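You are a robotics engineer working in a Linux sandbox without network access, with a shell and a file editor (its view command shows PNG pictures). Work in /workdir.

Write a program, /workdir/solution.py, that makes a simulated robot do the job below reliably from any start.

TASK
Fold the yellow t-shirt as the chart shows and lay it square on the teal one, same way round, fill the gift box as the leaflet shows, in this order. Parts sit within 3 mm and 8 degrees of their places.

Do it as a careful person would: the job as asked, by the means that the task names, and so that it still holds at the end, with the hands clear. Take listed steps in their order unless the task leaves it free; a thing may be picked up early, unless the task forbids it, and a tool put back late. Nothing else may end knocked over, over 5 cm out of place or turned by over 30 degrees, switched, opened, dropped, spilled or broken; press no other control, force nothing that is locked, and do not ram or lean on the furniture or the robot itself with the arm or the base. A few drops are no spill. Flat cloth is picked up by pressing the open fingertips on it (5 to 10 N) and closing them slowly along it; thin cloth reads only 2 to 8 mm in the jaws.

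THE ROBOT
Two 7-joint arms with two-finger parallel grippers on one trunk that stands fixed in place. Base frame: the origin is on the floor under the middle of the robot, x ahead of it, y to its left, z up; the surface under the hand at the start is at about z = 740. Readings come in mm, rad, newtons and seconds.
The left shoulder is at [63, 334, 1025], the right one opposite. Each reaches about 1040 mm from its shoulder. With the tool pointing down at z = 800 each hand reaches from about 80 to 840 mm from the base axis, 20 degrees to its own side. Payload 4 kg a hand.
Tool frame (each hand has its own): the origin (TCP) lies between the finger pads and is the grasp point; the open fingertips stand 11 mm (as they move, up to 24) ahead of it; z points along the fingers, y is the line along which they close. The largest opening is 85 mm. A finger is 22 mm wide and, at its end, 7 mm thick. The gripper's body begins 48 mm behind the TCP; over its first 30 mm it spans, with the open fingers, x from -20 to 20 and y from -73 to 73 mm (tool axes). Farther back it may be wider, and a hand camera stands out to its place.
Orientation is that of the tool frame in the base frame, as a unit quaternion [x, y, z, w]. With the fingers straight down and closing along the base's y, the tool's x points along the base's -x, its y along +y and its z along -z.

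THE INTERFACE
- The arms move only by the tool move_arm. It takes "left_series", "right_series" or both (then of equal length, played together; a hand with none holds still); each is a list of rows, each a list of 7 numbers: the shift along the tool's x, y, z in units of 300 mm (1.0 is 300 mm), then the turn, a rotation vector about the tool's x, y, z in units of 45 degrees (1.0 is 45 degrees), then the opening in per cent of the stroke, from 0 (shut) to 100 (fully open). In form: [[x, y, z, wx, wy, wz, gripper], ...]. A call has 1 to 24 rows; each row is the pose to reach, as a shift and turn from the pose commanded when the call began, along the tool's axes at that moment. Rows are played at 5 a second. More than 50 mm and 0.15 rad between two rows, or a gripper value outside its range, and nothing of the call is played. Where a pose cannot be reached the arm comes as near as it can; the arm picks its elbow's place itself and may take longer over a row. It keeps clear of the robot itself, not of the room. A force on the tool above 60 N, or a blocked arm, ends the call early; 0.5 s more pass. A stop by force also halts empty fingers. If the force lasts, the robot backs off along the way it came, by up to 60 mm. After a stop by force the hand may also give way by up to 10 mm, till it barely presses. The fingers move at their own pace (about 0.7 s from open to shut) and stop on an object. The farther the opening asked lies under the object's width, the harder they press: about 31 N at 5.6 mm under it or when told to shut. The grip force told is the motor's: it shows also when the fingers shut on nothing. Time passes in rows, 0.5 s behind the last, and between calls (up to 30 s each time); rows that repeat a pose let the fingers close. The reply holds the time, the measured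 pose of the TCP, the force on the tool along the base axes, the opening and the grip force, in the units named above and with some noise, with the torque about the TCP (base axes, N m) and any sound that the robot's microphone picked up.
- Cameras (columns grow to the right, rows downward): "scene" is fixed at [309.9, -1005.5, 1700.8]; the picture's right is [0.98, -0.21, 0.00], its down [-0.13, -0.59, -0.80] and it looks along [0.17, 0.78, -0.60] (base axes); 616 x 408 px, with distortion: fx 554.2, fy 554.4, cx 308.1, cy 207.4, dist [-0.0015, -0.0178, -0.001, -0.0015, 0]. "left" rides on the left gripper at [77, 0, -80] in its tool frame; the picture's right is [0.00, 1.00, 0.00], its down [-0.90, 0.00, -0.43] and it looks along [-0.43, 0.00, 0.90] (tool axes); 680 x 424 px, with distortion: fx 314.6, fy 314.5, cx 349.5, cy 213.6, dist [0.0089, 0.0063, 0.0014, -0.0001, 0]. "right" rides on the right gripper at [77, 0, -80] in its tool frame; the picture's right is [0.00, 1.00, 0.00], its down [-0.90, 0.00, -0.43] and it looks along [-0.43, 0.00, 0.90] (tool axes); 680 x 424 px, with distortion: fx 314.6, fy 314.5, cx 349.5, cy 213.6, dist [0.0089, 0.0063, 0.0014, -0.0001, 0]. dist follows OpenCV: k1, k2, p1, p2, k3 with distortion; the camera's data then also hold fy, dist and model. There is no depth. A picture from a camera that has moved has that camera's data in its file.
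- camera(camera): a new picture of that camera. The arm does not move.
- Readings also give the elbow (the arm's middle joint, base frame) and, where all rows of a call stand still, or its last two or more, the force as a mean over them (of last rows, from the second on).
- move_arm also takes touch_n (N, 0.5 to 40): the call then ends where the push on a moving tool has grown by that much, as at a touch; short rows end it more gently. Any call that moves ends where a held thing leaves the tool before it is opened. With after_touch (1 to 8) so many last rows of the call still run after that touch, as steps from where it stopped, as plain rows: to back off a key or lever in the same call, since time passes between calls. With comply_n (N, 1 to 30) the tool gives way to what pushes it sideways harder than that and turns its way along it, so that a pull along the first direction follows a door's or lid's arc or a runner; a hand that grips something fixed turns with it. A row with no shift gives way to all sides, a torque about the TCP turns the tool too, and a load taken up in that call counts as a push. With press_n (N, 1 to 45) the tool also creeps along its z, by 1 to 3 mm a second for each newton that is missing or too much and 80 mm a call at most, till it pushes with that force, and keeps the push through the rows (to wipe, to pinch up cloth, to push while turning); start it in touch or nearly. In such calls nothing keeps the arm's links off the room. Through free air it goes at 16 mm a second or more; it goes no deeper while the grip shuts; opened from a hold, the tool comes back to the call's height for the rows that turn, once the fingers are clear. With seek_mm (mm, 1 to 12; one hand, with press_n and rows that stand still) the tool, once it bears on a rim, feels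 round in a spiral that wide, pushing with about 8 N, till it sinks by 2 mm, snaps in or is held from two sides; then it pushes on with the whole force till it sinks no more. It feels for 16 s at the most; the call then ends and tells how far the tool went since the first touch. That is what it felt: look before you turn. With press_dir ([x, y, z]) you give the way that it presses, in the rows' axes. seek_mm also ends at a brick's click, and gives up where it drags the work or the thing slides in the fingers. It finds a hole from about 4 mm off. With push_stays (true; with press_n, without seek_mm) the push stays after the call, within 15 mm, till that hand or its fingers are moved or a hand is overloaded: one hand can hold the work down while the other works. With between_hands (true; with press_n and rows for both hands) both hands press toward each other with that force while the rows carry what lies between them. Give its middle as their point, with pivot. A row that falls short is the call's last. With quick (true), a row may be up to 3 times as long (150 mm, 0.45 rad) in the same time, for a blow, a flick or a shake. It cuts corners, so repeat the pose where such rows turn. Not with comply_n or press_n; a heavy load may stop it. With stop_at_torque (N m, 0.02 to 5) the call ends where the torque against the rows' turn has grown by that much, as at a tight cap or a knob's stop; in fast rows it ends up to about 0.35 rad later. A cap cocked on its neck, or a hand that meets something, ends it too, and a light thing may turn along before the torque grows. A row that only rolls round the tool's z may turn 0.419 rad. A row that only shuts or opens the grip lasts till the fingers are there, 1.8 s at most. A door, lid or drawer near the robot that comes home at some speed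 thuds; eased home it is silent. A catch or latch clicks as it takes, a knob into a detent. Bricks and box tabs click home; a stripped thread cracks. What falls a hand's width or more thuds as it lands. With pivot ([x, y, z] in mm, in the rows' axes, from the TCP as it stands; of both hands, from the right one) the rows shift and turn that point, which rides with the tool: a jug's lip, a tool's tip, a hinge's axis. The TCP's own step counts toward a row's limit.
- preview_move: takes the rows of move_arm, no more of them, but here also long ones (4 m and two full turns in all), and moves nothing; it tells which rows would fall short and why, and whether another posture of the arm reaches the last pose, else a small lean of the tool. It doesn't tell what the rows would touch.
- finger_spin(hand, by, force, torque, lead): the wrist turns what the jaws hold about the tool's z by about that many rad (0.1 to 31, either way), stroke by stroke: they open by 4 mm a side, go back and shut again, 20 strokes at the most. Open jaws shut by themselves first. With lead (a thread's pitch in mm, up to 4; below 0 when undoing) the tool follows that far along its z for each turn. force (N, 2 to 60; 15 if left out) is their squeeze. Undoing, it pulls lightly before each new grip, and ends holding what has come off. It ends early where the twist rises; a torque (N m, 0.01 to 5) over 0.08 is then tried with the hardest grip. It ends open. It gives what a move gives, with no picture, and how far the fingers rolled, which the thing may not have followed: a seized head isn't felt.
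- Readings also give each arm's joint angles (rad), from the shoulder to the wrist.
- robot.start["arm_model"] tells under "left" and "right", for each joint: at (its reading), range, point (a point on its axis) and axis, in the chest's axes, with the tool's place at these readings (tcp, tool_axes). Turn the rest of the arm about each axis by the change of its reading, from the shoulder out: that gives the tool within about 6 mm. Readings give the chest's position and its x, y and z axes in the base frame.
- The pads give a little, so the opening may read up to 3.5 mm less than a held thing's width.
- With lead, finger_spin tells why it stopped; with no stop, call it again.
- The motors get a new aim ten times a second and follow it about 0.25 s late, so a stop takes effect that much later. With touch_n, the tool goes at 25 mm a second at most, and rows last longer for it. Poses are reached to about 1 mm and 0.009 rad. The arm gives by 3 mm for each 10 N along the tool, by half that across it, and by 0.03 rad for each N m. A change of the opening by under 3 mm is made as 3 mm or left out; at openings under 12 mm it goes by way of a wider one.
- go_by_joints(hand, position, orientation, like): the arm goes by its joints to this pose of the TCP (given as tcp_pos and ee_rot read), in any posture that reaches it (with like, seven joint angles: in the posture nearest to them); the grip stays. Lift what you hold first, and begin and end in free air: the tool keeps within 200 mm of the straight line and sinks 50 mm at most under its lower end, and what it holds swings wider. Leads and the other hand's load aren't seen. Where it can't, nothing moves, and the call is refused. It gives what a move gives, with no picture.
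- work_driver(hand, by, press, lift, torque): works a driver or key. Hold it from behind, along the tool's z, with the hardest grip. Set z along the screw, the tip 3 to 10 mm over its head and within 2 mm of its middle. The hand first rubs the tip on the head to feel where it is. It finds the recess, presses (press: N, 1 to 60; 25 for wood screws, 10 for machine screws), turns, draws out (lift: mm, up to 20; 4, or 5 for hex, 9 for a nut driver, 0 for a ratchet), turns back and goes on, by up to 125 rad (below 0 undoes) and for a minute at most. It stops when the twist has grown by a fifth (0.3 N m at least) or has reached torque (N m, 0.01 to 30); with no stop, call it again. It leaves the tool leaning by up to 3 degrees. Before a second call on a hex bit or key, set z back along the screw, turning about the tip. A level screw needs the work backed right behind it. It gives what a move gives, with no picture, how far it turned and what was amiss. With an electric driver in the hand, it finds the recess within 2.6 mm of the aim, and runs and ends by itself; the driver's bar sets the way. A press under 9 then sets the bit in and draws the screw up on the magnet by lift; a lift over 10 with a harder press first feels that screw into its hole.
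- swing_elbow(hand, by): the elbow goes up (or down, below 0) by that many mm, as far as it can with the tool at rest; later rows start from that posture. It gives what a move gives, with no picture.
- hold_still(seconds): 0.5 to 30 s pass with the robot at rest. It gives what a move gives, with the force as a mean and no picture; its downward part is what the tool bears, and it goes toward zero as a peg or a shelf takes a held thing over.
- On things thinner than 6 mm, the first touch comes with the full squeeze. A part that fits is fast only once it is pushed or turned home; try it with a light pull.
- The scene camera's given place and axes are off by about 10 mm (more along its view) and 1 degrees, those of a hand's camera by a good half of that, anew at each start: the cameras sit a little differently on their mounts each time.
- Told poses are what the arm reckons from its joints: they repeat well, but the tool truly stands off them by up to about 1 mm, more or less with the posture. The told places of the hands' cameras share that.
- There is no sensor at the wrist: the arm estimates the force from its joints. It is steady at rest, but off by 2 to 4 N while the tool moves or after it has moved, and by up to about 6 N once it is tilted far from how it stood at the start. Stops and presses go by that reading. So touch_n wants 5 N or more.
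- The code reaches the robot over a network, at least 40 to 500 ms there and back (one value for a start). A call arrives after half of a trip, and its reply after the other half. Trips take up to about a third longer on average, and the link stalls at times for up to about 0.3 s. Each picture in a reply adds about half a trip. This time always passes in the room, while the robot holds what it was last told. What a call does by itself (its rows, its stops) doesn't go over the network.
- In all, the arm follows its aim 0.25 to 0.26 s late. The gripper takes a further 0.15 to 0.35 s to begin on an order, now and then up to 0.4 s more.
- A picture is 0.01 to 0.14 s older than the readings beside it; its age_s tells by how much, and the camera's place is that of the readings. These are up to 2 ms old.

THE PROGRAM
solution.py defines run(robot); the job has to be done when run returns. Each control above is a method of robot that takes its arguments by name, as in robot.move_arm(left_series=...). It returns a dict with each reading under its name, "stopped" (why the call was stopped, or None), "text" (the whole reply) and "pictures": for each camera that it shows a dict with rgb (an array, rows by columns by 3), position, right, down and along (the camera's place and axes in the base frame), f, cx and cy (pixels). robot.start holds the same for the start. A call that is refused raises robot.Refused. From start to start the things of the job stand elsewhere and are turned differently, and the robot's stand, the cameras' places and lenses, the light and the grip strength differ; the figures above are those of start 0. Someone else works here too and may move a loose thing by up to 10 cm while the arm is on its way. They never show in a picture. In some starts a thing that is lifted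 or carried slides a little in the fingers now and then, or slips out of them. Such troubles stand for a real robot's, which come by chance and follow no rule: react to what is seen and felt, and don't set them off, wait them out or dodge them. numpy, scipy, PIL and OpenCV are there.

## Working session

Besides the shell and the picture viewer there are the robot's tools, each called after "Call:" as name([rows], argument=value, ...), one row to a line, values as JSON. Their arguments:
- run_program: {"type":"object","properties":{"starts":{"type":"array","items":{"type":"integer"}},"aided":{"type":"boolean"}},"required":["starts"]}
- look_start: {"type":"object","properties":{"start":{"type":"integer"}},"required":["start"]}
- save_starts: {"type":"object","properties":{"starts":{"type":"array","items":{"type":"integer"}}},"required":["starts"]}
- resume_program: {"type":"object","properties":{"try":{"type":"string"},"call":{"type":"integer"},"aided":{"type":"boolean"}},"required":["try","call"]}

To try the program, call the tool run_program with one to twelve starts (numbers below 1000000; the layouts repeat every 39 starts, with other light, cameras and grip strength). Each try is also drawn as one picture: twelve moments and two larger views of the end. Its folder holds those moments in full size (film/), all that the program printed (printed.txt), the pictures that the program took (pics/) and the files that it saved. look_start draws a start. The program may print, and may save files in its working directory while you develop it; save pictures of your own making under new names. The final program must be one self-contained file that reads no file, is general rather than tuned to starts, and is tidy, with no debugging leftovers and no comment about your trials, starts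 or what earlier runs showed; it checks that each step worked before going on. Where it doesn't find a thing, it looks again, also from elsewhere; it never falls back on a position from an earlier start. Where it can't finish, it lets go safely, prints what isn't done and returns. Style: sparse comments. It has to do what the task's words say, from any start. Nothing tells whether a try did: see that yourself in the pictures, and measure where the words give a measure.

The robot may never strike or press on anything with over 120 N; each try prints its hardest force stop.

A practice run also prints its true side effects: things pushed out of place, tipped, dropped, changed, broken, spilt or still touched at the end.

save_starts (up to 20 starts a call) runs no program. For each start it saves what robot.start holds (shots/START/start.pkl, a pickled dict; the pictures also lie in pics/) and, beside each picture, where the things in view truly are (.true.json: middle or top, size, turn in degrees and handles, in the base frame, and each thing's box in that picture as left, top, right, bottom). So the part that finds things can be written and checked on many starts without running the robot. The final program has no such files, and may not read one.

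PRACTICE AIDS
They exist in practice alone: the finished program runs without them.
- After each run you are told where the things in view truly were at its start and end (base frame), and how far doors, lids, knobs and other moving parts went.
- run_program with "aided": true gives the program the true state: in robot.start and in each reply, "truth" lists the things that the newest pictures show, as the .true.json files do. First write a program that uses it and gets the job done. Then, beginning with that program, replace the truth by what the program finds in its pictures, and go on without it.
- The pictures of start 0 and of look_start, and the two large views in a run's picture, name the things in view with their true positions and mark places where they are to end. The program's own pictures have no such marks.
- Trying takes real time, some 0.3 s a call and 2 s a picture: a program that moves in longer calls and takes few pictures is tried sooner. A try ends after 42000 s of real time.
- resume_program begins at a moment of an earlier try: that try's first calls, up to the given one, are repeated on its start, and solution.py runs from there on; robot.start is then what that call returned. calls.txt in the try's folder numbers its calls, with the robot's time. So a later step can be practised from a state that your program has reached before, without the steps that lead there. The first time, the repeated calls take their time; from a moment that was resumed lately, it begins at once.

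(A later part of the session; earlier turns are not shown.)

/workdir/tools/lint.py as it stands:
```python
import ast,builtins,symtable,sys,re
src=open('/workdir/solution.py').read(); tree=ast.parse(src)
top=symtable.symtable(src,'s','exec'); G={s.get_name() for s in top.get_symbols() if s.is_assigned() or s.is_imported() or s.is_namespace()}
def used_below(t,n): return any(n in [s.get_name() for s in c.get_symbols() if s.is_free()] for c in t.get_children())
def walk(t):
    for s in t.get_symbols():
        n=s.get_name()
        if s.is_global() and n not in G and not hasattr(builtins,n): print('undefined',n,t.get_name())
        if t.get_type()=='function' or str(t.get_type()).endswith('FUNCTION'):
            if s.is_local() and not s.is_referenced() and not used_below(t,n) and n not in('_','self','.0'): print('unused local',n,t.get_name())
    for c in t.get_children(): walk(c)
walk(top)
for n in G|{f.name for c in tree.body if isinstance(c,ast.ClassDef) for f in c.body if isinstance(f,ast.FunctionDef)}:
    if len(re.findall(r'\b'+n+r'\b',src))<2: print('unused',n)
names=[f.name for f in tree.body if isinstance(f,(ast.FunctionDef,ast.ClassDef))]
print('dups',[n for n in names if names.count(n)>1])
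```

Call:
run_program(starts=[5016,5017,5018,5019,5020,5021,5022,5023,5024,5025,5026,5027], aided=true)

```text
start 5016: the program crashed; ended at 59 s after 34 calls; force stops 0; side effects: none; picture: runs/077_start5016/film.png
truly, at the start (base frame, mm): yellow t-shirt middle [782.0, 255.0, 761.0], its own corners (two of the hem, then the upper outer ends) [[749.0, 242.0, 750.0], [772.0, 256.0, 741.0], [817.0, 212.0, 741.0], [692.0, 294.0, 741.0]], the middle of its top edge [805.0, 311.0, 743.0], 23% lying open; small glasses case middle [546.0, -78.0, 759.0], turned -160.0 degrees; strap tin middle [542.0, -239.0, 757.0], turned -157.0 degrees; lens mist bottle middle [462.0, -237.0, 783.0], turned -5.0 degrees; sun stick middle [593.0, -393.0, 771.0], turned -119.0 degrees; wipes box middle [589.0, 152.0, 770.0], turned 118.0 degrees; blue cloth middle [716.0, -442.0, 762.0], its own corners [[729.0, -495.0, 740.0], [828.0, -447.0, 740.0], [771.0, -496.0, 771.0], [680.0, -375.0, 740.0]], 20% lying open; gift box middle [770.0, -180.0, 754.0], turned -90.0 degrees; folded teal t-shirt middle [767.0, -125.0, 754.0], turned -90.0 degrees
truly, at the end (base frame, mm): yellow t-shirt middle [782.0, 255.0, 761.0], its own corners (two of the hem, then the upper outer ends) [[749.0, 242.0, 750.0], [772.0, 256.0, 741.0], [817.0, 212.0, 741.0], [692.0, 294.0, 741.0]], the middle of its top edge [805.0, 311.0, 743.0], 23% lying open; small glasses case middle [546.0, -78.0, 759.0], turned -160.0 degrees; strap tin middle [542.0, -239.0, 757.0], turned -157.0 degrees; lens mist bottle middle [462.0, -237.0, 783.0], turned -5.0 degrees; sun stick middle [593.0, -393.0, 771.0], turned -119.0 degrees; wipes box middle [589.0, 152.0, 770.0], turned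 118.0 degrees; folded teal t-shirt middle [767.0, -125.0, 754.0], turned -90.0 degrees; gift box middle [770.0, -180.0, 754.0], turned -90.0 degrees; blue cloth middle [716.0, -442.0, 762.0], its own corners [[729.0, -495.0, 740.0], [828.0, -447.0, 740.0], [771.0, -496.0, 771.0], [680.0, -375.0, 740.0]], 20% lying open
41.1/13 41.1/12 41.1/12 41.1/12 41.1/15
RuntimeError: dev stop

start 5017: the program crashed; ended at 60 s after 34 calls; force stops 0; side effects: none; picture: runs/077_start5017/film.png
truly, at the start (base frame, mm): yellow t-shirt middle [724.0, 265.0, 761.0], its own corners (two of the hem, then the upper outer ends) [[690.0, 274.0, 750.0], [717.0, 272.0, 741.0], [727.0, 209.0, 741.0], [674.0, 349.0, 741.0]], the middle of its top edge [776.0, 296.0, 743.0], 23% lying open; small glasses case middle [413.0, -37.0, 759.0], turned -40.0 degrees; strap tin middle [513.0, -250.0, 757.0], turned -79.0 degrees; lens mist bottle middle [548.0, -415.0, 783.0], turned -48.0 degrees; sun stick middle [541.0, -192.0, 771.0], turned 50.0 degrees; wipes box middle [515.0, -137.0, 770.0], turned 117.0 degrees; gift box middle [720.0, -230.0, 754.0], turned -90.0 degrees; folded teal t-shirt middle [717.0, -175.0, 754.0], turned -90.0 degrees; blue cloth middle [666.0, -492.0, 762.0], its own corners [[679.0, -545.0, 740.0], [778.0, -497.0, 740.0], [721.0, -546.0, 771.0], [630.0, -425.0, 740.0]], 20% lying open
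truly, at the end (base frame, mm): yellow t-shirt middle [724.0, 265.0, 761.0], its own corners (two of the hem, then the upper outer ends) [[690.0, 274.0, 750.0], [717.0, 272.0, 741.0], [727.0, 209.0, 741.0], [674.0, 349.0, 741.0]], the middle of its top edge [776.0, 296.0, 743.0], 23% lying open; small glasses case middle [413.0, -37.0, 759.0], turned -40.0 degrees; strap tin middle [513.0, -250.0, 757.0], turned -79.0 degrees; lens mist bottle middle [548.0, -415.0, 783.0], turned -48.0 degrees; sun stick middle [541.0, -192.0, 771.0], turned 50.0 degrees; wipes box middle [515.0, -137.0, 770.0], turned 117.0 degrees; folded teal t-shirt middle [717.0, -175.0, 754.0], turned -90.0 degrees; gift box middle [720.0, -230.0, 754.0], turned -90.0 degrees; blue cloth middle [666.0, -492.0, 762.0], its own corners [[679.0, -545.0, 740.0], [778.0, -497.0, 740.0], [721.0, -546.0, 771.0], [630.0, -425.0, 740.0]], 20% lying open; gift box leaflet middle [951.0, -220.0, 873.0], turned -90.0 degrees
41.7/7 41.7/8 41.7/8 41.7/8 41.3/15
RuntimeError: dev stop

start 5018: the program crashed; ended at 58 s after 34 calls; force stops 0; side effects: none; picture: runs/077_start5018/film.png
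truly, at the start (base frame, mm): yellow t-shirt middle [593.0, 250.0, 761.0], its own corners (two of the hem, then the upper outer ends) [[558.0, 247.0, 750.0], [584.0, 253.0, 741.0], [615.0, 198.0, 741.0], [518.0, 312.0, 741.0]], the middle of its top edge [631.0, 297.0, 743.0], 23% lying open; small glasses case middle [474.0, 4.0, 759.0], turned 9.0 degrees; strap tin middle [441.0, -217.0, 757.0], turned 93.0 degrees; lens mist bottle middle [359.0, -90.0, 783.0], turned 38.0 degrees; sun stick middle [458.0, -292.0, 771.0], turned -107.0 degrees; wipes box middle [365.0, 37.0, 770.0], turned 138.0 degrees; gift box middle [670.0, -180.0, 754.0], turned -90.0 degrees; blue cloth middle [616.0, -442.0, 762.0], its own corners [[629.0, -495.0, 740.0], [728.0, -447.0, 740.0], [671.0, -496.0, 771.0], [580.0, -375.0, 740.0]], 20% lying open; folded teal t-shirt middle [667.0, -125.0, 754.0], turned -90.0 degrees
truly, at the end (base frame, mm): yellow t-shirt middle [593.0, 250.0, 761.0], its own corners (two of the hem, then the upper outer ends) [[558.0, 247.0, 750.0], [584.0, 253.0, 741.0], [615.0, 198.0, 741.0], [518.0, 312.0, 741.0]], the middle of its top edge [631.0, 297.0, 743.0], 23% lying open; small glasses case middle [474.0, 4.0, 759.0], turned 9.0 degrees; strap tin middle [441.0, -217.0, 757.0], turned 93.0 degrees; lens mist bottle middle [359.0, -90.0, 783.0], turned 38.0 degrees; sun stick middle [458.0, -292.0, 771.0], turned -107.0 degrees; wipes box middle [365.0, 36.0, 770.0], turned 138.0 degrees; folded teal t-shirt middle [667.0, -125.0, 754.0], turned -90.0 degrees; gift box middle [670.0, -180.0, 754.0], turned -90.0 degrees
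41.6/7 41.6/8 41.6/8 41.6/8 41.2/11
RuntimeError: dev stop

start 5019: the program crashed; ended at 62 s after 34 calls; force stops 0; side effects: none; picture: runs/077_start5019/film.png
truly, at the start (base frame, mm): yellow t-shirt middle [682.0, 394.0, 761.0], its own corners (two of the hem, then the upper outer ends) [[648.0, 405.0, 750.0], [675.0, 401.0, 741.0], [683.0, 338.0, 741.0], [635.0, 480.0, 741.0]], the middle of its top edge [734.0, 423.0, 743.0], 23% lying open; small glasses case middle [411.0, 13.0, 759.0], turned 57.0 degrees; strap tin middle [508.0, -324.0, 757.0], turned -7.0 degrees; lens mist bottle middle [404.0, -184.0, 783.0], turned 178.0 degrees; sun stick middle [356.0, -178.0, 771.0], turned 34.0 degrees; wipes box middle [546.0, 112.0, 770.0], turned 179.0 degrees; blue cloth middle [666.0, -392.0, 762.0], its own corners [[679.0, -445.0, 740.0], [778.0, -397.0, 740.0], [721.0, -446.0, 771.0], [630.0, -325.0, 740.0]], 20% lying open; gift box middle [720.0, -130.0, 754.0], turned -90.0 degrees; folded teal t-shirt middle [717.0, -75.0, 754.0], turned -90.0 degrees
truly, at the end (base frame, mm): yellow t-shirt middle [682.0, 394.0, 761.0], its own corners (two of the hem, then the upper outer ends) [[648.0, 405.0, 750.0], [675.0, 401.0, 741.0], [683.0, 338.0, 741.0], [635.0, 480.0, 741.0]], the middle of its top edge [734.0, 423.0, 743.0], 23% lying open; small glasses case middle [411.0, 13.0, 759.0], turned 57.0 degrees; strap tin middle [508.0, -324.0, 757.0], turned -7.0 degrees; lens mist bottle middle [404.0, -184.0, 783.0], turned 178.0 degrees; wipes box middle [546.0, 113.0, 770.0], turned 180.0 degrees; folded teal t-shirt middle [717.0, -75.0, 754.0], turned -90.0 degrees; gift box middle [720.0, -130.0, 754.0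], turned -90.0 degrees
41.6/10 41.6/8 41.6/10 41.6/9 41.2/13
RuntimeError: dev stop

start 5020: the program crashed; ended at 63 s after 34 calls; force stops 0; side effects: none; picture: runs/077_start5020/film.png
truly, at the start (base frame, mm): yellow t-shirt middle [715.0, 341.0, 761.0], its own corners (two of the hem, then the upper outer ends) [[682.0, 327.0, 750.0], [705.0, 341.0, 741.0], [751.0, 298.0, 741.0], [625.0, 378.0, 741.0]], the middle of its top edge [738.0, 396.0, 743.0], 23% lying open; small glasses case middle [619.0, 99.0, 759.0], turned -56.0 degrees; strap tin middle [563.0, -41.0, 757.0], turned -168.0 degrees; lens mist bottle middle [585.0, -296.0, 783.0], turned 39.0 degrees; sun stick middle [577.0, -170.0, 771.0], turned 20.0 degrees; wipes box middle [472.0, 90.0, 770.0], turned -32.0 degrees
truly, at the end (base frame, mm): yellow t-shirt middle [715.0, 341.0, 761.0], its own corners (two of the hem, then the upper outer ends) [[682.0, 327.0, 750.0], [705.0, 341.0, 741.0], [751.0, 298.0, 741.0], [625.0, 378.0, 741.0]], the middle of its top edge [738.0, 396.0, 743.0], 23% lying open; small glasses case middle [619.0, 99.0, 759.0], turned -56.0 degrees; strap tin middle [563.0, -41.0, 757.0], turned -168.0 degrees; lens mist bottle middle [585.0, -296.0, 783.0], turned 39.0 degrees; sun stick middle [577.0, -170.0, 771.0], turned 20.0 degrees; wipes box middle [472.0, 90.0, 770.0], turned -32.0 degrees; folded teal t-shirt middle [767.0, -125.0, 754.0], turned -90.0 degrees; gift box middle [770.0, -180.0, 754.0], turned -90.0 degrees
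41.5/7 41.5/7 41.5/7 41.5/7 41.5/10
RuntimeError: dev stop

start 5021: the program crashed; ended at 54 s after 34 calls; force stops 0; side effects: none; picture: runs/077_start5021/film.png
truly, at the start (base frame, mm): yellow t-shirt middle [695.0, 474.0, 761.0], its own corners (two of the hem, then the upper outer ends) [[660.0, 463.0, 751.0], [685.0, 475.0, 741.0], [726.0, 428.0, 741.0], [608.0, 519.0, 741.0]], the middle of its top edge [721.0, 527.0, 743.0], 22% lying open; small glasses case middle [542.0, 71.0, 759.0], turned 2.0 degrees; strap tin middle [495.0, -226.0, 757.0], turned 71.0 degrees; lens mist bottle middle [533.0, -100.0, 783.0], turned 115.0 degrees; sun stick middle [453.0, 13.0, 771.0], turned -19.0 degrees; wipes box middle [535.0, 233.0, 770.0], turned 14.0 degrees; gift box middle [720.0, -30.0, 754.0], turned -90.0 degrees; folded teal t-shirt middle [717.0, 25.0, 754.0], turned -90.0 degrees; blue cloth middle [666.0, -292.0, 762.0], its own corners [[679.0, -345.0, 740.0], [778.0, -297.0, 740.0], [721.0, -346.0, 771.0], [630.0, -225.0, 740.0]], 20% lying open
truly, at the end (base frame, mm): yellow t-shirt middle [695.0, 474.0, 761.0], its own corners (two of the hem, then the upper outer ends) [[660.0, 463.0, 751.0], [685.0, 475.0, 741.0], [726.0, 428.0, 741.0], [608.0, 519.0, 741.0]], the middle of its top edge [721.0, 527.0, 743.0], 22% lying open; small glasses case middle [542.0, 71.0, 759.0], turned 2.0 degrees; strap tin middle [495.0, -226.0, 757.0], turned 71.0 degrees; lens mist bottle middle [533.0, -100.0, 783.0], turned 115.0 degrees; sun stick middle [453.0, 13.0, 771.0], turned -19.0 degrees; wipes box middle [535.0, 233.0, 770.0], turned 14.0 degrees; folded teal t-shirt middle [717.0, 25.0, 754.0], turned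 -90.0 degrees; gift box middle [720.0, -30.0, 754.0], turned -90.0 degrees
41.6/5 41.6/6 41.6/6 41.6/6 41.2/8
RuntimeError: dev stop

start 5022: the program crashed; ended at 66 s after 34 calls; force stops 0; side effects: none; picture: runs/077_start5022/film.png
truly, at the start (base frame, mm): yellow t-shirt middle [692.0, 322.0, 761.0], its own corners (two of the hem, then the upper outer ends) [[657.0, 329.0, 751.0], [684.0, 328.0, 741.0], [699.0, 267.0, 741.0], [636.0, 402.0, 741.0]], the middle of its top edge [741.0, 358.0, 743.0], 23% lying open; small glasses case middle [381.0, 95.0, 759.0], turned 137.0 degrees; strap tin middle [486.0, -132.0, 757.0], turned -66.0 degrees; lens mist bottle middle [477.0, -48.0, 783.0], turned -97.0 degrees; sun stick middle [387.0, -292.0, 771.0], turned -95.0 degrees; wipes box middle [484.0, 32.0, 770.0], turned 97.0 degrees; gift box middle [670.0, -80.0, 754.0], turned -90.0 degrees; blue cloth middle [616.0, -342.0, 762.0], its own corners [[629.0, -395.0, 740.0], [728.0, -347.0, 740.0], [671.0, -396.0, 771.0], [580.0, -275.0, 740.0]], 20% lying open; folded teal t-shirt middle [667.0, -25.0, 754.0], turned -90.0 degrees; gift box leaflet middle [901.0, -70.0, 873.0], turned -90.0 degrees
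truly, at the end (base frame, mm): yellow t-shirt middle [692.0, 322.0, 761.0], its own corners (two of the hem, then the upper outer ends) [[657.0, 329.0, 751.0], [684.0, 328.0, 741.0], [699.0, 267.0, 741.0], [636.0, 402.0, 741.0]], the middle of its top edge [741.0, 358.0, 743.0], 23% lying open; small glasses case middle [381.0, 95.0, 759.0], turned 137.0 degrees; strap tin middle [486.0, -132.0, 757.0], turned -66.0 degrees; lens mist bottle middle [477.0, -48.0, 783.0], turned -97.0 degrees; sun stick middle [387.0, -292.0, 771.0], turned -95.0 degrees; wipes box middle [484.0, 32.0, 770.0], turned 94.0 degrees; folded teal t-shirt middle [667.0, -25.0, 754.0], turned -90.0 degrees; gift box middle [670.0, -80.0, 754.0], turned -90.0 degrees; blue cloth middle [616.0, -342.0, 762.0], its own corners [[629.0, -395.0, 740.0], [728.0, -347.0, 740.0], [671.0, -396.0, 771.0], [580.0, -275.0, 740.0]], 20% lying open; gift box leaflet middle [901.0, -70.0, 873.0], turned -90.0 degrees
41.6/6 41.6/6 41.6/5 41.6/6 41.6/8
RuntimeError: dev stop

start 5023: the program crashed; ended at 62 s after 34 calls; force stops 0; side effects: none; picture: runs/077_start5023/film.png
truly, at the start (base frame, mm): yellow t-shirt middle [640.0, 325.0, 761.0], its own corners (two of the hem, then the upper outer ends) [[605.0, 331.0, 750.0], [632.0, 331.0, 741.0], [649.0, 270.0, 741.0], [582.0, 404.0, 741.0]], the middle of its top edge [688.0, 362.0, 743.0], 23% lying open; small glasses case middle [374.0, 0.0, 759.0], turned -169.0 degrees; strap tin middle [469.0, -21.0, 757.0], turned 175.0 degrees; lens mist bottle middle [493.0, -280.0, 783.0], turned 17.0 degrees; sun stick middle [531.0, -152.0, 771.0], turned -82.0 degrees; wipes box middle [511.0, 50.0, 770.0], turned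 100.0 degrees; folded teal t-shirt middle [717.0, -75.0, 754.0], turned -90.0 degrees
truly, at the end (base frame, mm): yellow t-shirt middle [640.0, 325.0, 761.0], its own corners (two of the hem, then the upper outer ends) [[605.0, 331.0, 750.0], [632.0, 331.0, 741.0], [649.0, 270.0, 741.0], [582.0, 404.0, 741.0]], the middle of its top edge [688.0, 362.0, 743.0], 23% lying open; small glasses case middle [374.0, 0.0, 759.0], turned -169.0 degrees; strap tin middle [469.0, -21.0, 757.0], turned 175.0 degrees; lens mist bottle middle [493.0, -280.0, 783.0], turned 17.0 degrees; sun stick middle [531.0, -152.0, 771.0], turned -82.0 degrees; wipes box middle [511.0, 50.0, 770.0], turned 101.0 degrees; folded teal t-shirt middle [717.0, -75.0, 754.0], turned -90.0 degrees; gift box middle [720.0, -130.0, 754.0], turned -90.0 degrees
41.4/4 41.4/4 41.4/4 41.4/4 41.4/6
RuntimeError: dev stop

start 5024: the program crashed; ended at 61 s after 34 calls; force stops 0; side effects: none; picture: runs/077_start5024/film.png
truly, at the start (base frame, mm): yellow t-shirt middle [692.0, 400.0, 761.0], its own corners (two of the hem, then the upper outer ends) [[656.0, 395.0, 750.0], [683.0, 403.0, 741.0], [716.0, 350.0, 741.0], [613.0, 458.0, 741.0]], the middle of its top edge [727.0, 449.0, 743.0], 23% lying open; small glasses case middle [375.0, 146.0, 759.0], turned 171.0 degrees; strap tin middle [377.0, -209.0, 757.0], turned 168.0 degrees; lens mist bottle middle [411.0, 23.0, 783.0], turned -63.0 degrees; sun stick middle [468.0, -314.0, 771.0], turned -119.0 degrees; wipes box middle [425.0, -115.0, 770.0], turned -163.0 degrees; gift box middle [670.0, -80.0, 754.0], turned -90.0 degrees; folded teal t-shirt middle [667.0, -25.0, 754.0], turned -90.0 degrees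; blue cloth middle [616.0, -342.0, 762.0], its own corners [[629.0, -395.0, 740.0], [728.0, -347.0, 740.0], [671.0, -396.0, 771.0], [580.0, -275.0, 740.0]], 20% lying open; gift box leaflet middle [901.0, -70.0, 873.0], turned -90.0 degrees
truly, at the end (base frame, mm): yellow t-shirt middle [692.0, 400.0, 761.0], its own corners (two of the hem, then the upper outer ends) [[656.0, 395.0, 750.0], [683.0, 403.0, 741.0], [716.0, 350.0, 741.0], [613.0, 458.0, 741.0]], the middle of its top edge [727.0, 449.0, 743.0], 23% lying open; small glasses case middle [375.0, 146.0, 759.0], turned 171.0 degrees; strap tin middle [377.0, -209.0, 757.0], turned 168.0 degrees; lens mist bottle middle [411.0, 23.0, 783.0], turned -63.0 degrees; sun stick middle [468.0, -314.0, 771.0], turned -119.0 degrees; wipes box middle [424.0, -115.0, 770.0], turned -163.0 degrees; gift box middle [670.0, -80.0, 754.0], turned -90.0 degrees; folded teal t-shirt middle [667.0, -25.0, 754.0], turned -90.0 degrees; blue cloth middle [616.0, -342.0, 762.0], its own corners [[629.0, -395.0, 740.0], [728.0, -347.0, 740.0], [671.0, -396.0, 771.0], [580.0, -275.0, 740.0]], 20% lying open
41.6/7 41.6/7 41.6/7 41.6/7 41.2/10
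RuntimeError: dev stop

start 5025: the program crashed; ended at 71 s after 34 calls; force stops 0; side effects: none; picture: runs/077_start5025/film.png
truly, at the start (base frame, mm): yellow t-shirt middle [593.0, 268.0, 761.0], its own corners (two of the hem, then the upper outer ends) [[558.0, 272.0, 750.0], [585.0, 273.0, 741.0], [605.0, 213.0, 741.0], [531.0, 343.0, 741.0]], the middle of its top edge [639.0, 307.0, 743.0], 22% lying open; small glasses case middle [396.0, -134.0, 759.0], turned 141.0 degrees; strap tin middle [361.0, -266.0, 757.0], turned -3.0 degrees; lens mist bottle middle [459.0, -251.0, 783.0], turned 17.0 degrees; sun stick middle [394.0, -317.0, 771.0], turned -89.0 degrees; wipes box middle [590.0, 130.0, 770.0], turned -164.0 degrees; blue cloth middle [616.0, -442.0, 762.0], its own corners [[629.0, -495.0, 740.0], [728.0, -447.0, 740.0], [671.0, -496.0, 771.0], [580.0, -375.0, 740.0]], 20% lying open; gift box middle [670.0, -180.0, 754.0], turned -90.0 degrees; folded teal t-shirt middle [667.0, -125.0, 754.0], turned -90.0 degrees
truly, at the end (base frame, mm): yellow t-shirt middle [593.0, 268.0, 761.0], its own corners (two of the hem, then the upper outer ends) [[558.0, 272.0, 750.0], [585.0, 273.0, 741.0], [605.0, 213.0, 741.0], [531.0, 343.0, 741.0]], the middle of its top edge [639.0, 307.0, 743.0], 22% lying open; small glasses case middle [396.0, -134.0, 759.0], turned 141.0 degrees; strap tin middle [361.0, -266.0, 757.0], turned -3.0 degrees; lens mist bottle middle [459.0, -251.0, 783.0], turned 17.0 degrees; sun stick middle [394.0, -317.0, 771.0], turned -89.0 degrees; wipes box middle [590.0, 130.0, 770.0], turned -164.0 degrees; folded teal t-shirt middle [667.0, -125.0, 754.0], turned -90.0 degrees; gift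 box middle [670.0, -180.0, 754.0], turned -90.0 degrees; blue cloth middle [616.0, -442.0, 762.0], its own corners [[629.0, -495.0, 740.0], [728.0, -447.0, 740.0], [671.0, -496.0, 771.0], [580.0, -375.0, 740.0]], 20% lying open; gift box leaflet middle [901.0, -170.0, 873.0], turned -90.0 degrees
41.6/6 41.6/6 41.6/5 41.6/5 41.6/7
RuntimeError: dev stop

start 5026: the program crashed; ended at 61 s after 34 calls; force stops 0; side effects: none; picture: runs/077_start5026/film.png
truly, at the start (base frame, mm): yellow t-shirt middle [762.0, 335.0, 761.0], its own corners (two of the hem, then the upper outer ends) [[727.0, 324.0, 750.0], [752.0, 336.0, 741.0], [793.0, 289.0, 741.0], [675.0, 380.0, 741.0]], the middle of its top edge [789.0, 388.0, 743.0], 23% lying open; small glasses case middle [558.0, 91.0, 759.0], turned 93.0 degrees; strap tin middle [588.0, -307.0, 757.0], turned 15.0 degrees; lens mist bottle middle [538.0, -14.0, 783.0], turned 35.0 degrees; sun stick middle [716.0, 52.0, 771.0], turned -106.0 degrees; wipes box middle [443.0, -248.0, 770.0], turned 7.0 degrees; gift box middle [770.0, -180.0, 754.0], turned -90.0 degrees; blue cloth middle [716.0, -442.0, 762.0], its own corners [[729.0, -495.0, 740.0], [828.0, -447.0, 740.0], [771.0, -496.0, 771.0], [680.0, -375.0, 740.0]], 20% lying open; folded teal t-shirt middle [767.0, -125.0, 754.0], turned -90.0 degrees
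truly, at the end (base frame, mm): yellow t-shirt middle [762.0, 335.0, 761.0], its own corners (two of the hem, then the upper outer ends) [[727.0, 324.0, 750.0], [752.0, 336.0, 741.0], [793.0, 289.0, 741.0], [675.0, 380.0, 741.0]], the middle of its top edge [789.0, 388.0, 743.0], 23% lying open; small glasses case middle [558.0, 91.0, 759.0], turned 93.0 degrees; strap tin middle [588.0, -307.0, 757.0], turned 15.0 degrees; lens mist bottle middle [538.0, -14.0, 783.0], turned 35.0 degrees; sun stick middle [716.0, 52.0, 771.0], turned -106.0 degrees; wipes box middle [444.0, -248.0, 770.0], turned 8.0 degrees; gift box middle [770.0, -180.0, 754.0], turned -90.0 degrees; blue cloth middle [716.0, -442.0, 762.0], its own corners [[729.0, -495.0, 740.0], [828.0, -447.0, 740.0], [771.0, -496.0, 771.0], [680.0, -375.0, 740.0]], 20% lying open; folded teal t-shirt middle [767.0, -125.0, 754.0], turned -90.0 degrees
41.6/7 41.6/7 41.6/7 41.6/7 41.6/10
RuntimeError: dev stop

start 5027: the program crashed; ended at 60 s after 35 calls; force stops 0; side effects: none; picture: runs/077_start5027/film.png
truly, at the start (base frame, mm): yellow t-shirt middle [692.0, 185.0, 761.0], its own corners (two of the hem, then the upper outer ends) [[657.0, 185.0, 750.0], [684.0, 190.0, 741.0], [710.0, 132.0, 741.0], [622.0, 254.0, 741.0]], the middle of its top edge [734.0, 229.0, 743.0], 22% lying open; small glasses case middle [432.0, -98.0, 759.0], turned 173.0 degrees; strap tin middle [462.0, -217.0, 757.0], turned 2.0 degrees; lens mist bottle middle [554.0, 11.0, 783.0], turned 62.0 degrees; sun stick middle [402.0, -246.0, 771.0], turned 160.0 degrees; wipes box middle [460.0, -315.0, 770.0], turned -124.0 degrees; gift box middle [670.0, -280.0, 754.0], turned -90.0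 degrees; folded teal t-shirt middle [667.0, -225.0, 754.0], turned -90.0 degrees; blue cloth middle [616.0, -542.0, 762.0], its own corners [[629.0, -595.0, 740.0], [728.0, -547.0, 740.0], [671.0, -596.0, 771.0], [580.0, -475.0, 740.0]], 20% lying open
truly, at the end (base frame, mm): yellow t-shirt middle [692.0, 185.0, 761.0], its own corners (two of the hem, then the upper outer ends) [[657.0, 185.0, 750.0], [684.0, 190.0, 741.0], [710.0, 132.0, 741.0], [622.0, 254.0, 741.0]], the middle of its top edge [734.0, 229.0, 743.0], 22% lying open; small glasses case middle [432.0, -98.0, 759.0], turned 173.0 degrees; strap tin middle [462.0, -217.0, 757.0], turned 2.0 degrees; lens mist bottle middle [554.0, 11.0, 783.0], turned 62.0 degrees; sun stick middle [402.0, -246.0, 771.0], turned 160.0 degrees; wipes box middle [459.0, -315.0, 770.0], turned -124.0 degrees; gift box middle [670.0, -280.0, 754.0], turned -90.0 degrees; folded teal t-shirt middle [667.0, -225.0, 754.0], turned -90.0 degrees; blue cloth middle [616.0, -542.0, 762.0], its own corners [[629.0, -595.0, 740.0], [728.0, -547.0, 740.0], [671.0, -596.0, 771.0], [580.0, -475.0, 740.0]], 20% lying open; gift box leaflet middle [901.0, -270.0, 873.0], turned -90.0 degrees
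41.6/9 41.6/8 41.6/7 41.6/8 41.3/12
RuntimeError: dev stop
```

```bash
cd /workdir; cat fin/[0-9]*.py > solution.py; python3 tools/lint.py | grep -v local; python3 -c "import solution"; diff solution.py data/solution_067.py; grep -nE "open\(|pickle|truth|TRUTH" solution.py; head -22 solution.py
```

```text
unused run
dups []
336c336
<     Part("wipes box", (214, 15), (24, 42, 60), [block(24, 42, 60)], [], False, (-97.6, -131.5), 0, 36, 3),
---
>     Part("wipes box", (214, 15), (24, 42, 60), [block(24, 42, 60)], [], False, (-97.6, -131.5), 0, 36, 2.2),
"""Folds the yellow t-shirt onto the teal one, then fills the gift box. Lengths are in mm, angles in degrees."""
import itertools
import math
from collections import namedtuple

import cv2
import numpy as np
from scipy.ndimage import map_coordinates, uniform_filter1d
from scipy.optimize import least_squares, minimize
from scipy.spatial import cKDTree
from scipy.spatial.transform import Rotation as Rot

HANDS = ("left", "right")
SIDE = {"left": 1, "right": -1}
TABLE = 740.0
UPPER_ARM, FOREARM, WRIST = 421.0, 314.0, 310.0
CAMERA_AT = np.array([76.5, 0, -80.6])
CAMERA_AXES = np.array([[0, 1, 0], [-0.9026, 0, -0.4305], [-0.4305, 0, 0.9026]])
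UP = np.array([0, 0, 1.0])
Pose = namedtuple("Pose", "p rot")
```

```bash
cd /workdir; cp solution.py data/solution_final.py; rm -f view/a.png; python3 - <<'E'
import cv2,glob,os,numpy as np
rows=[]
for s in (4022,4052):
    fs=sorted(glob.glob(f'runs/067_start{s}/pics/*.png'),key=lambda f:int(os.path.basename(f).split('_')[0]))
    last=[f for f in fs if f.endswith('left.png')][-1]
    rows.append(np.hstack([cv2.imread(last),cv2.imread(fs[-1])]))
cv2.imwrite('view/a.png',cv2.resize(np.vstack(rows),None,fx=1.25,fy=1.25))
E
```

```text
(no output)
```

View /workdir/view/a.png

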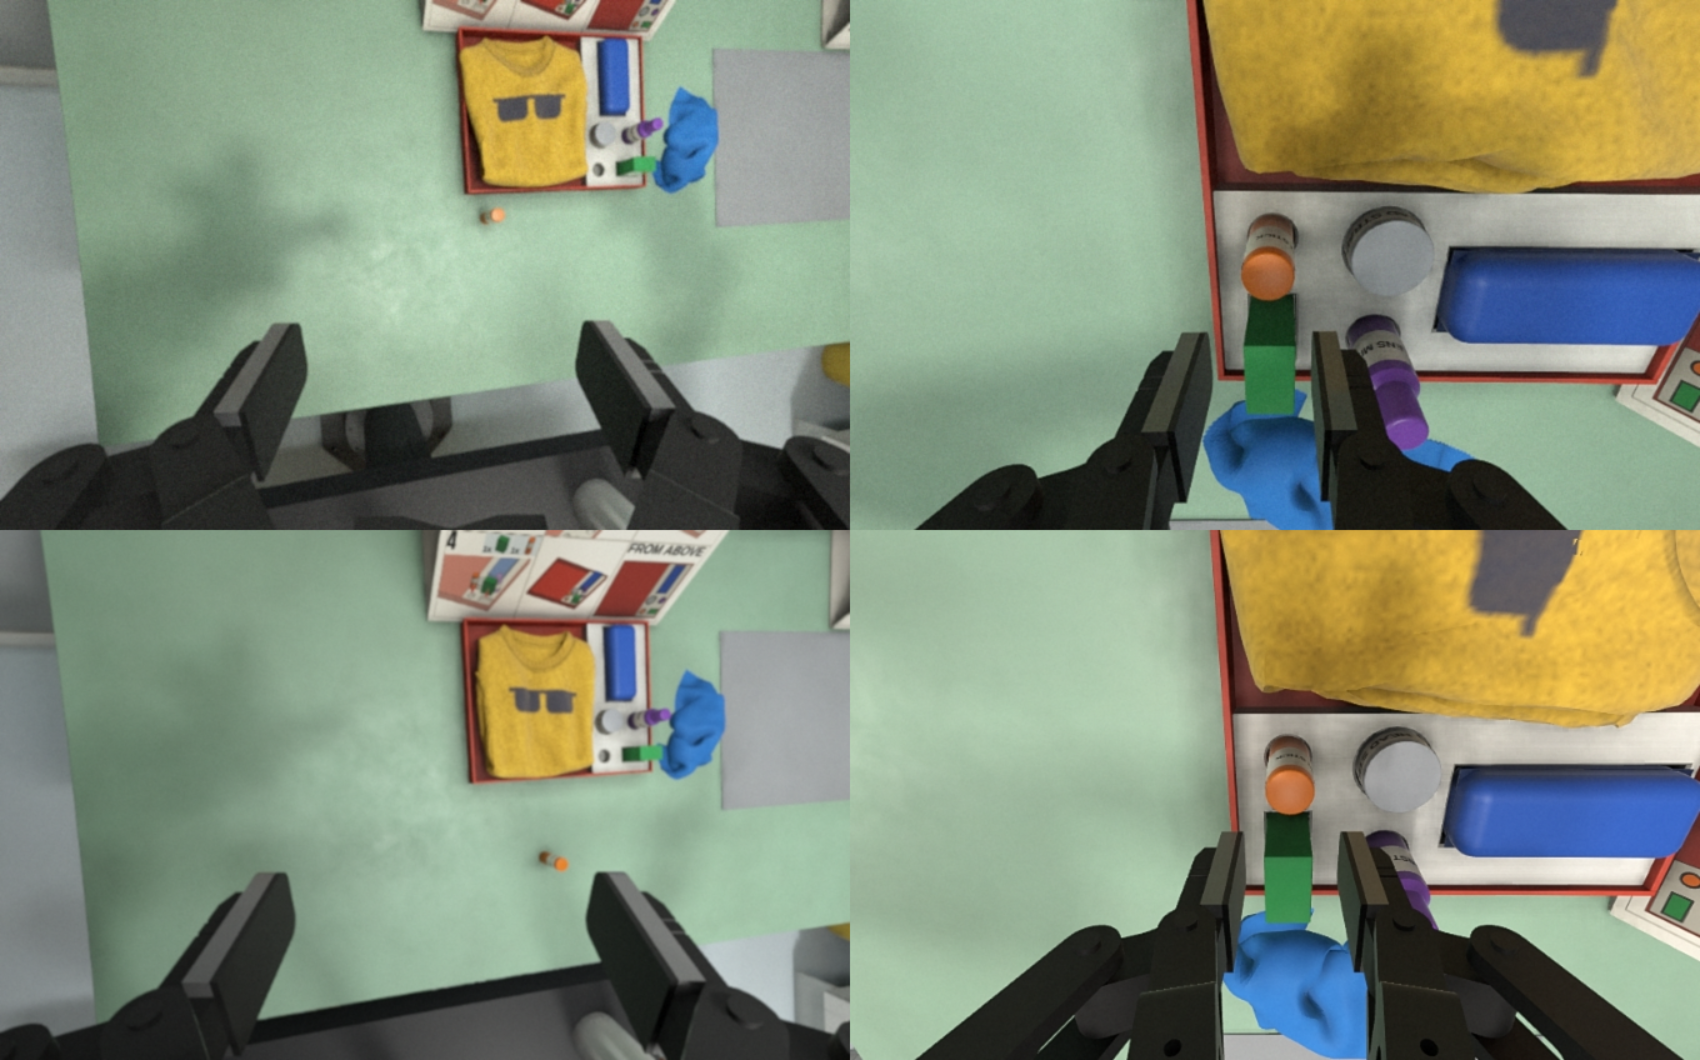

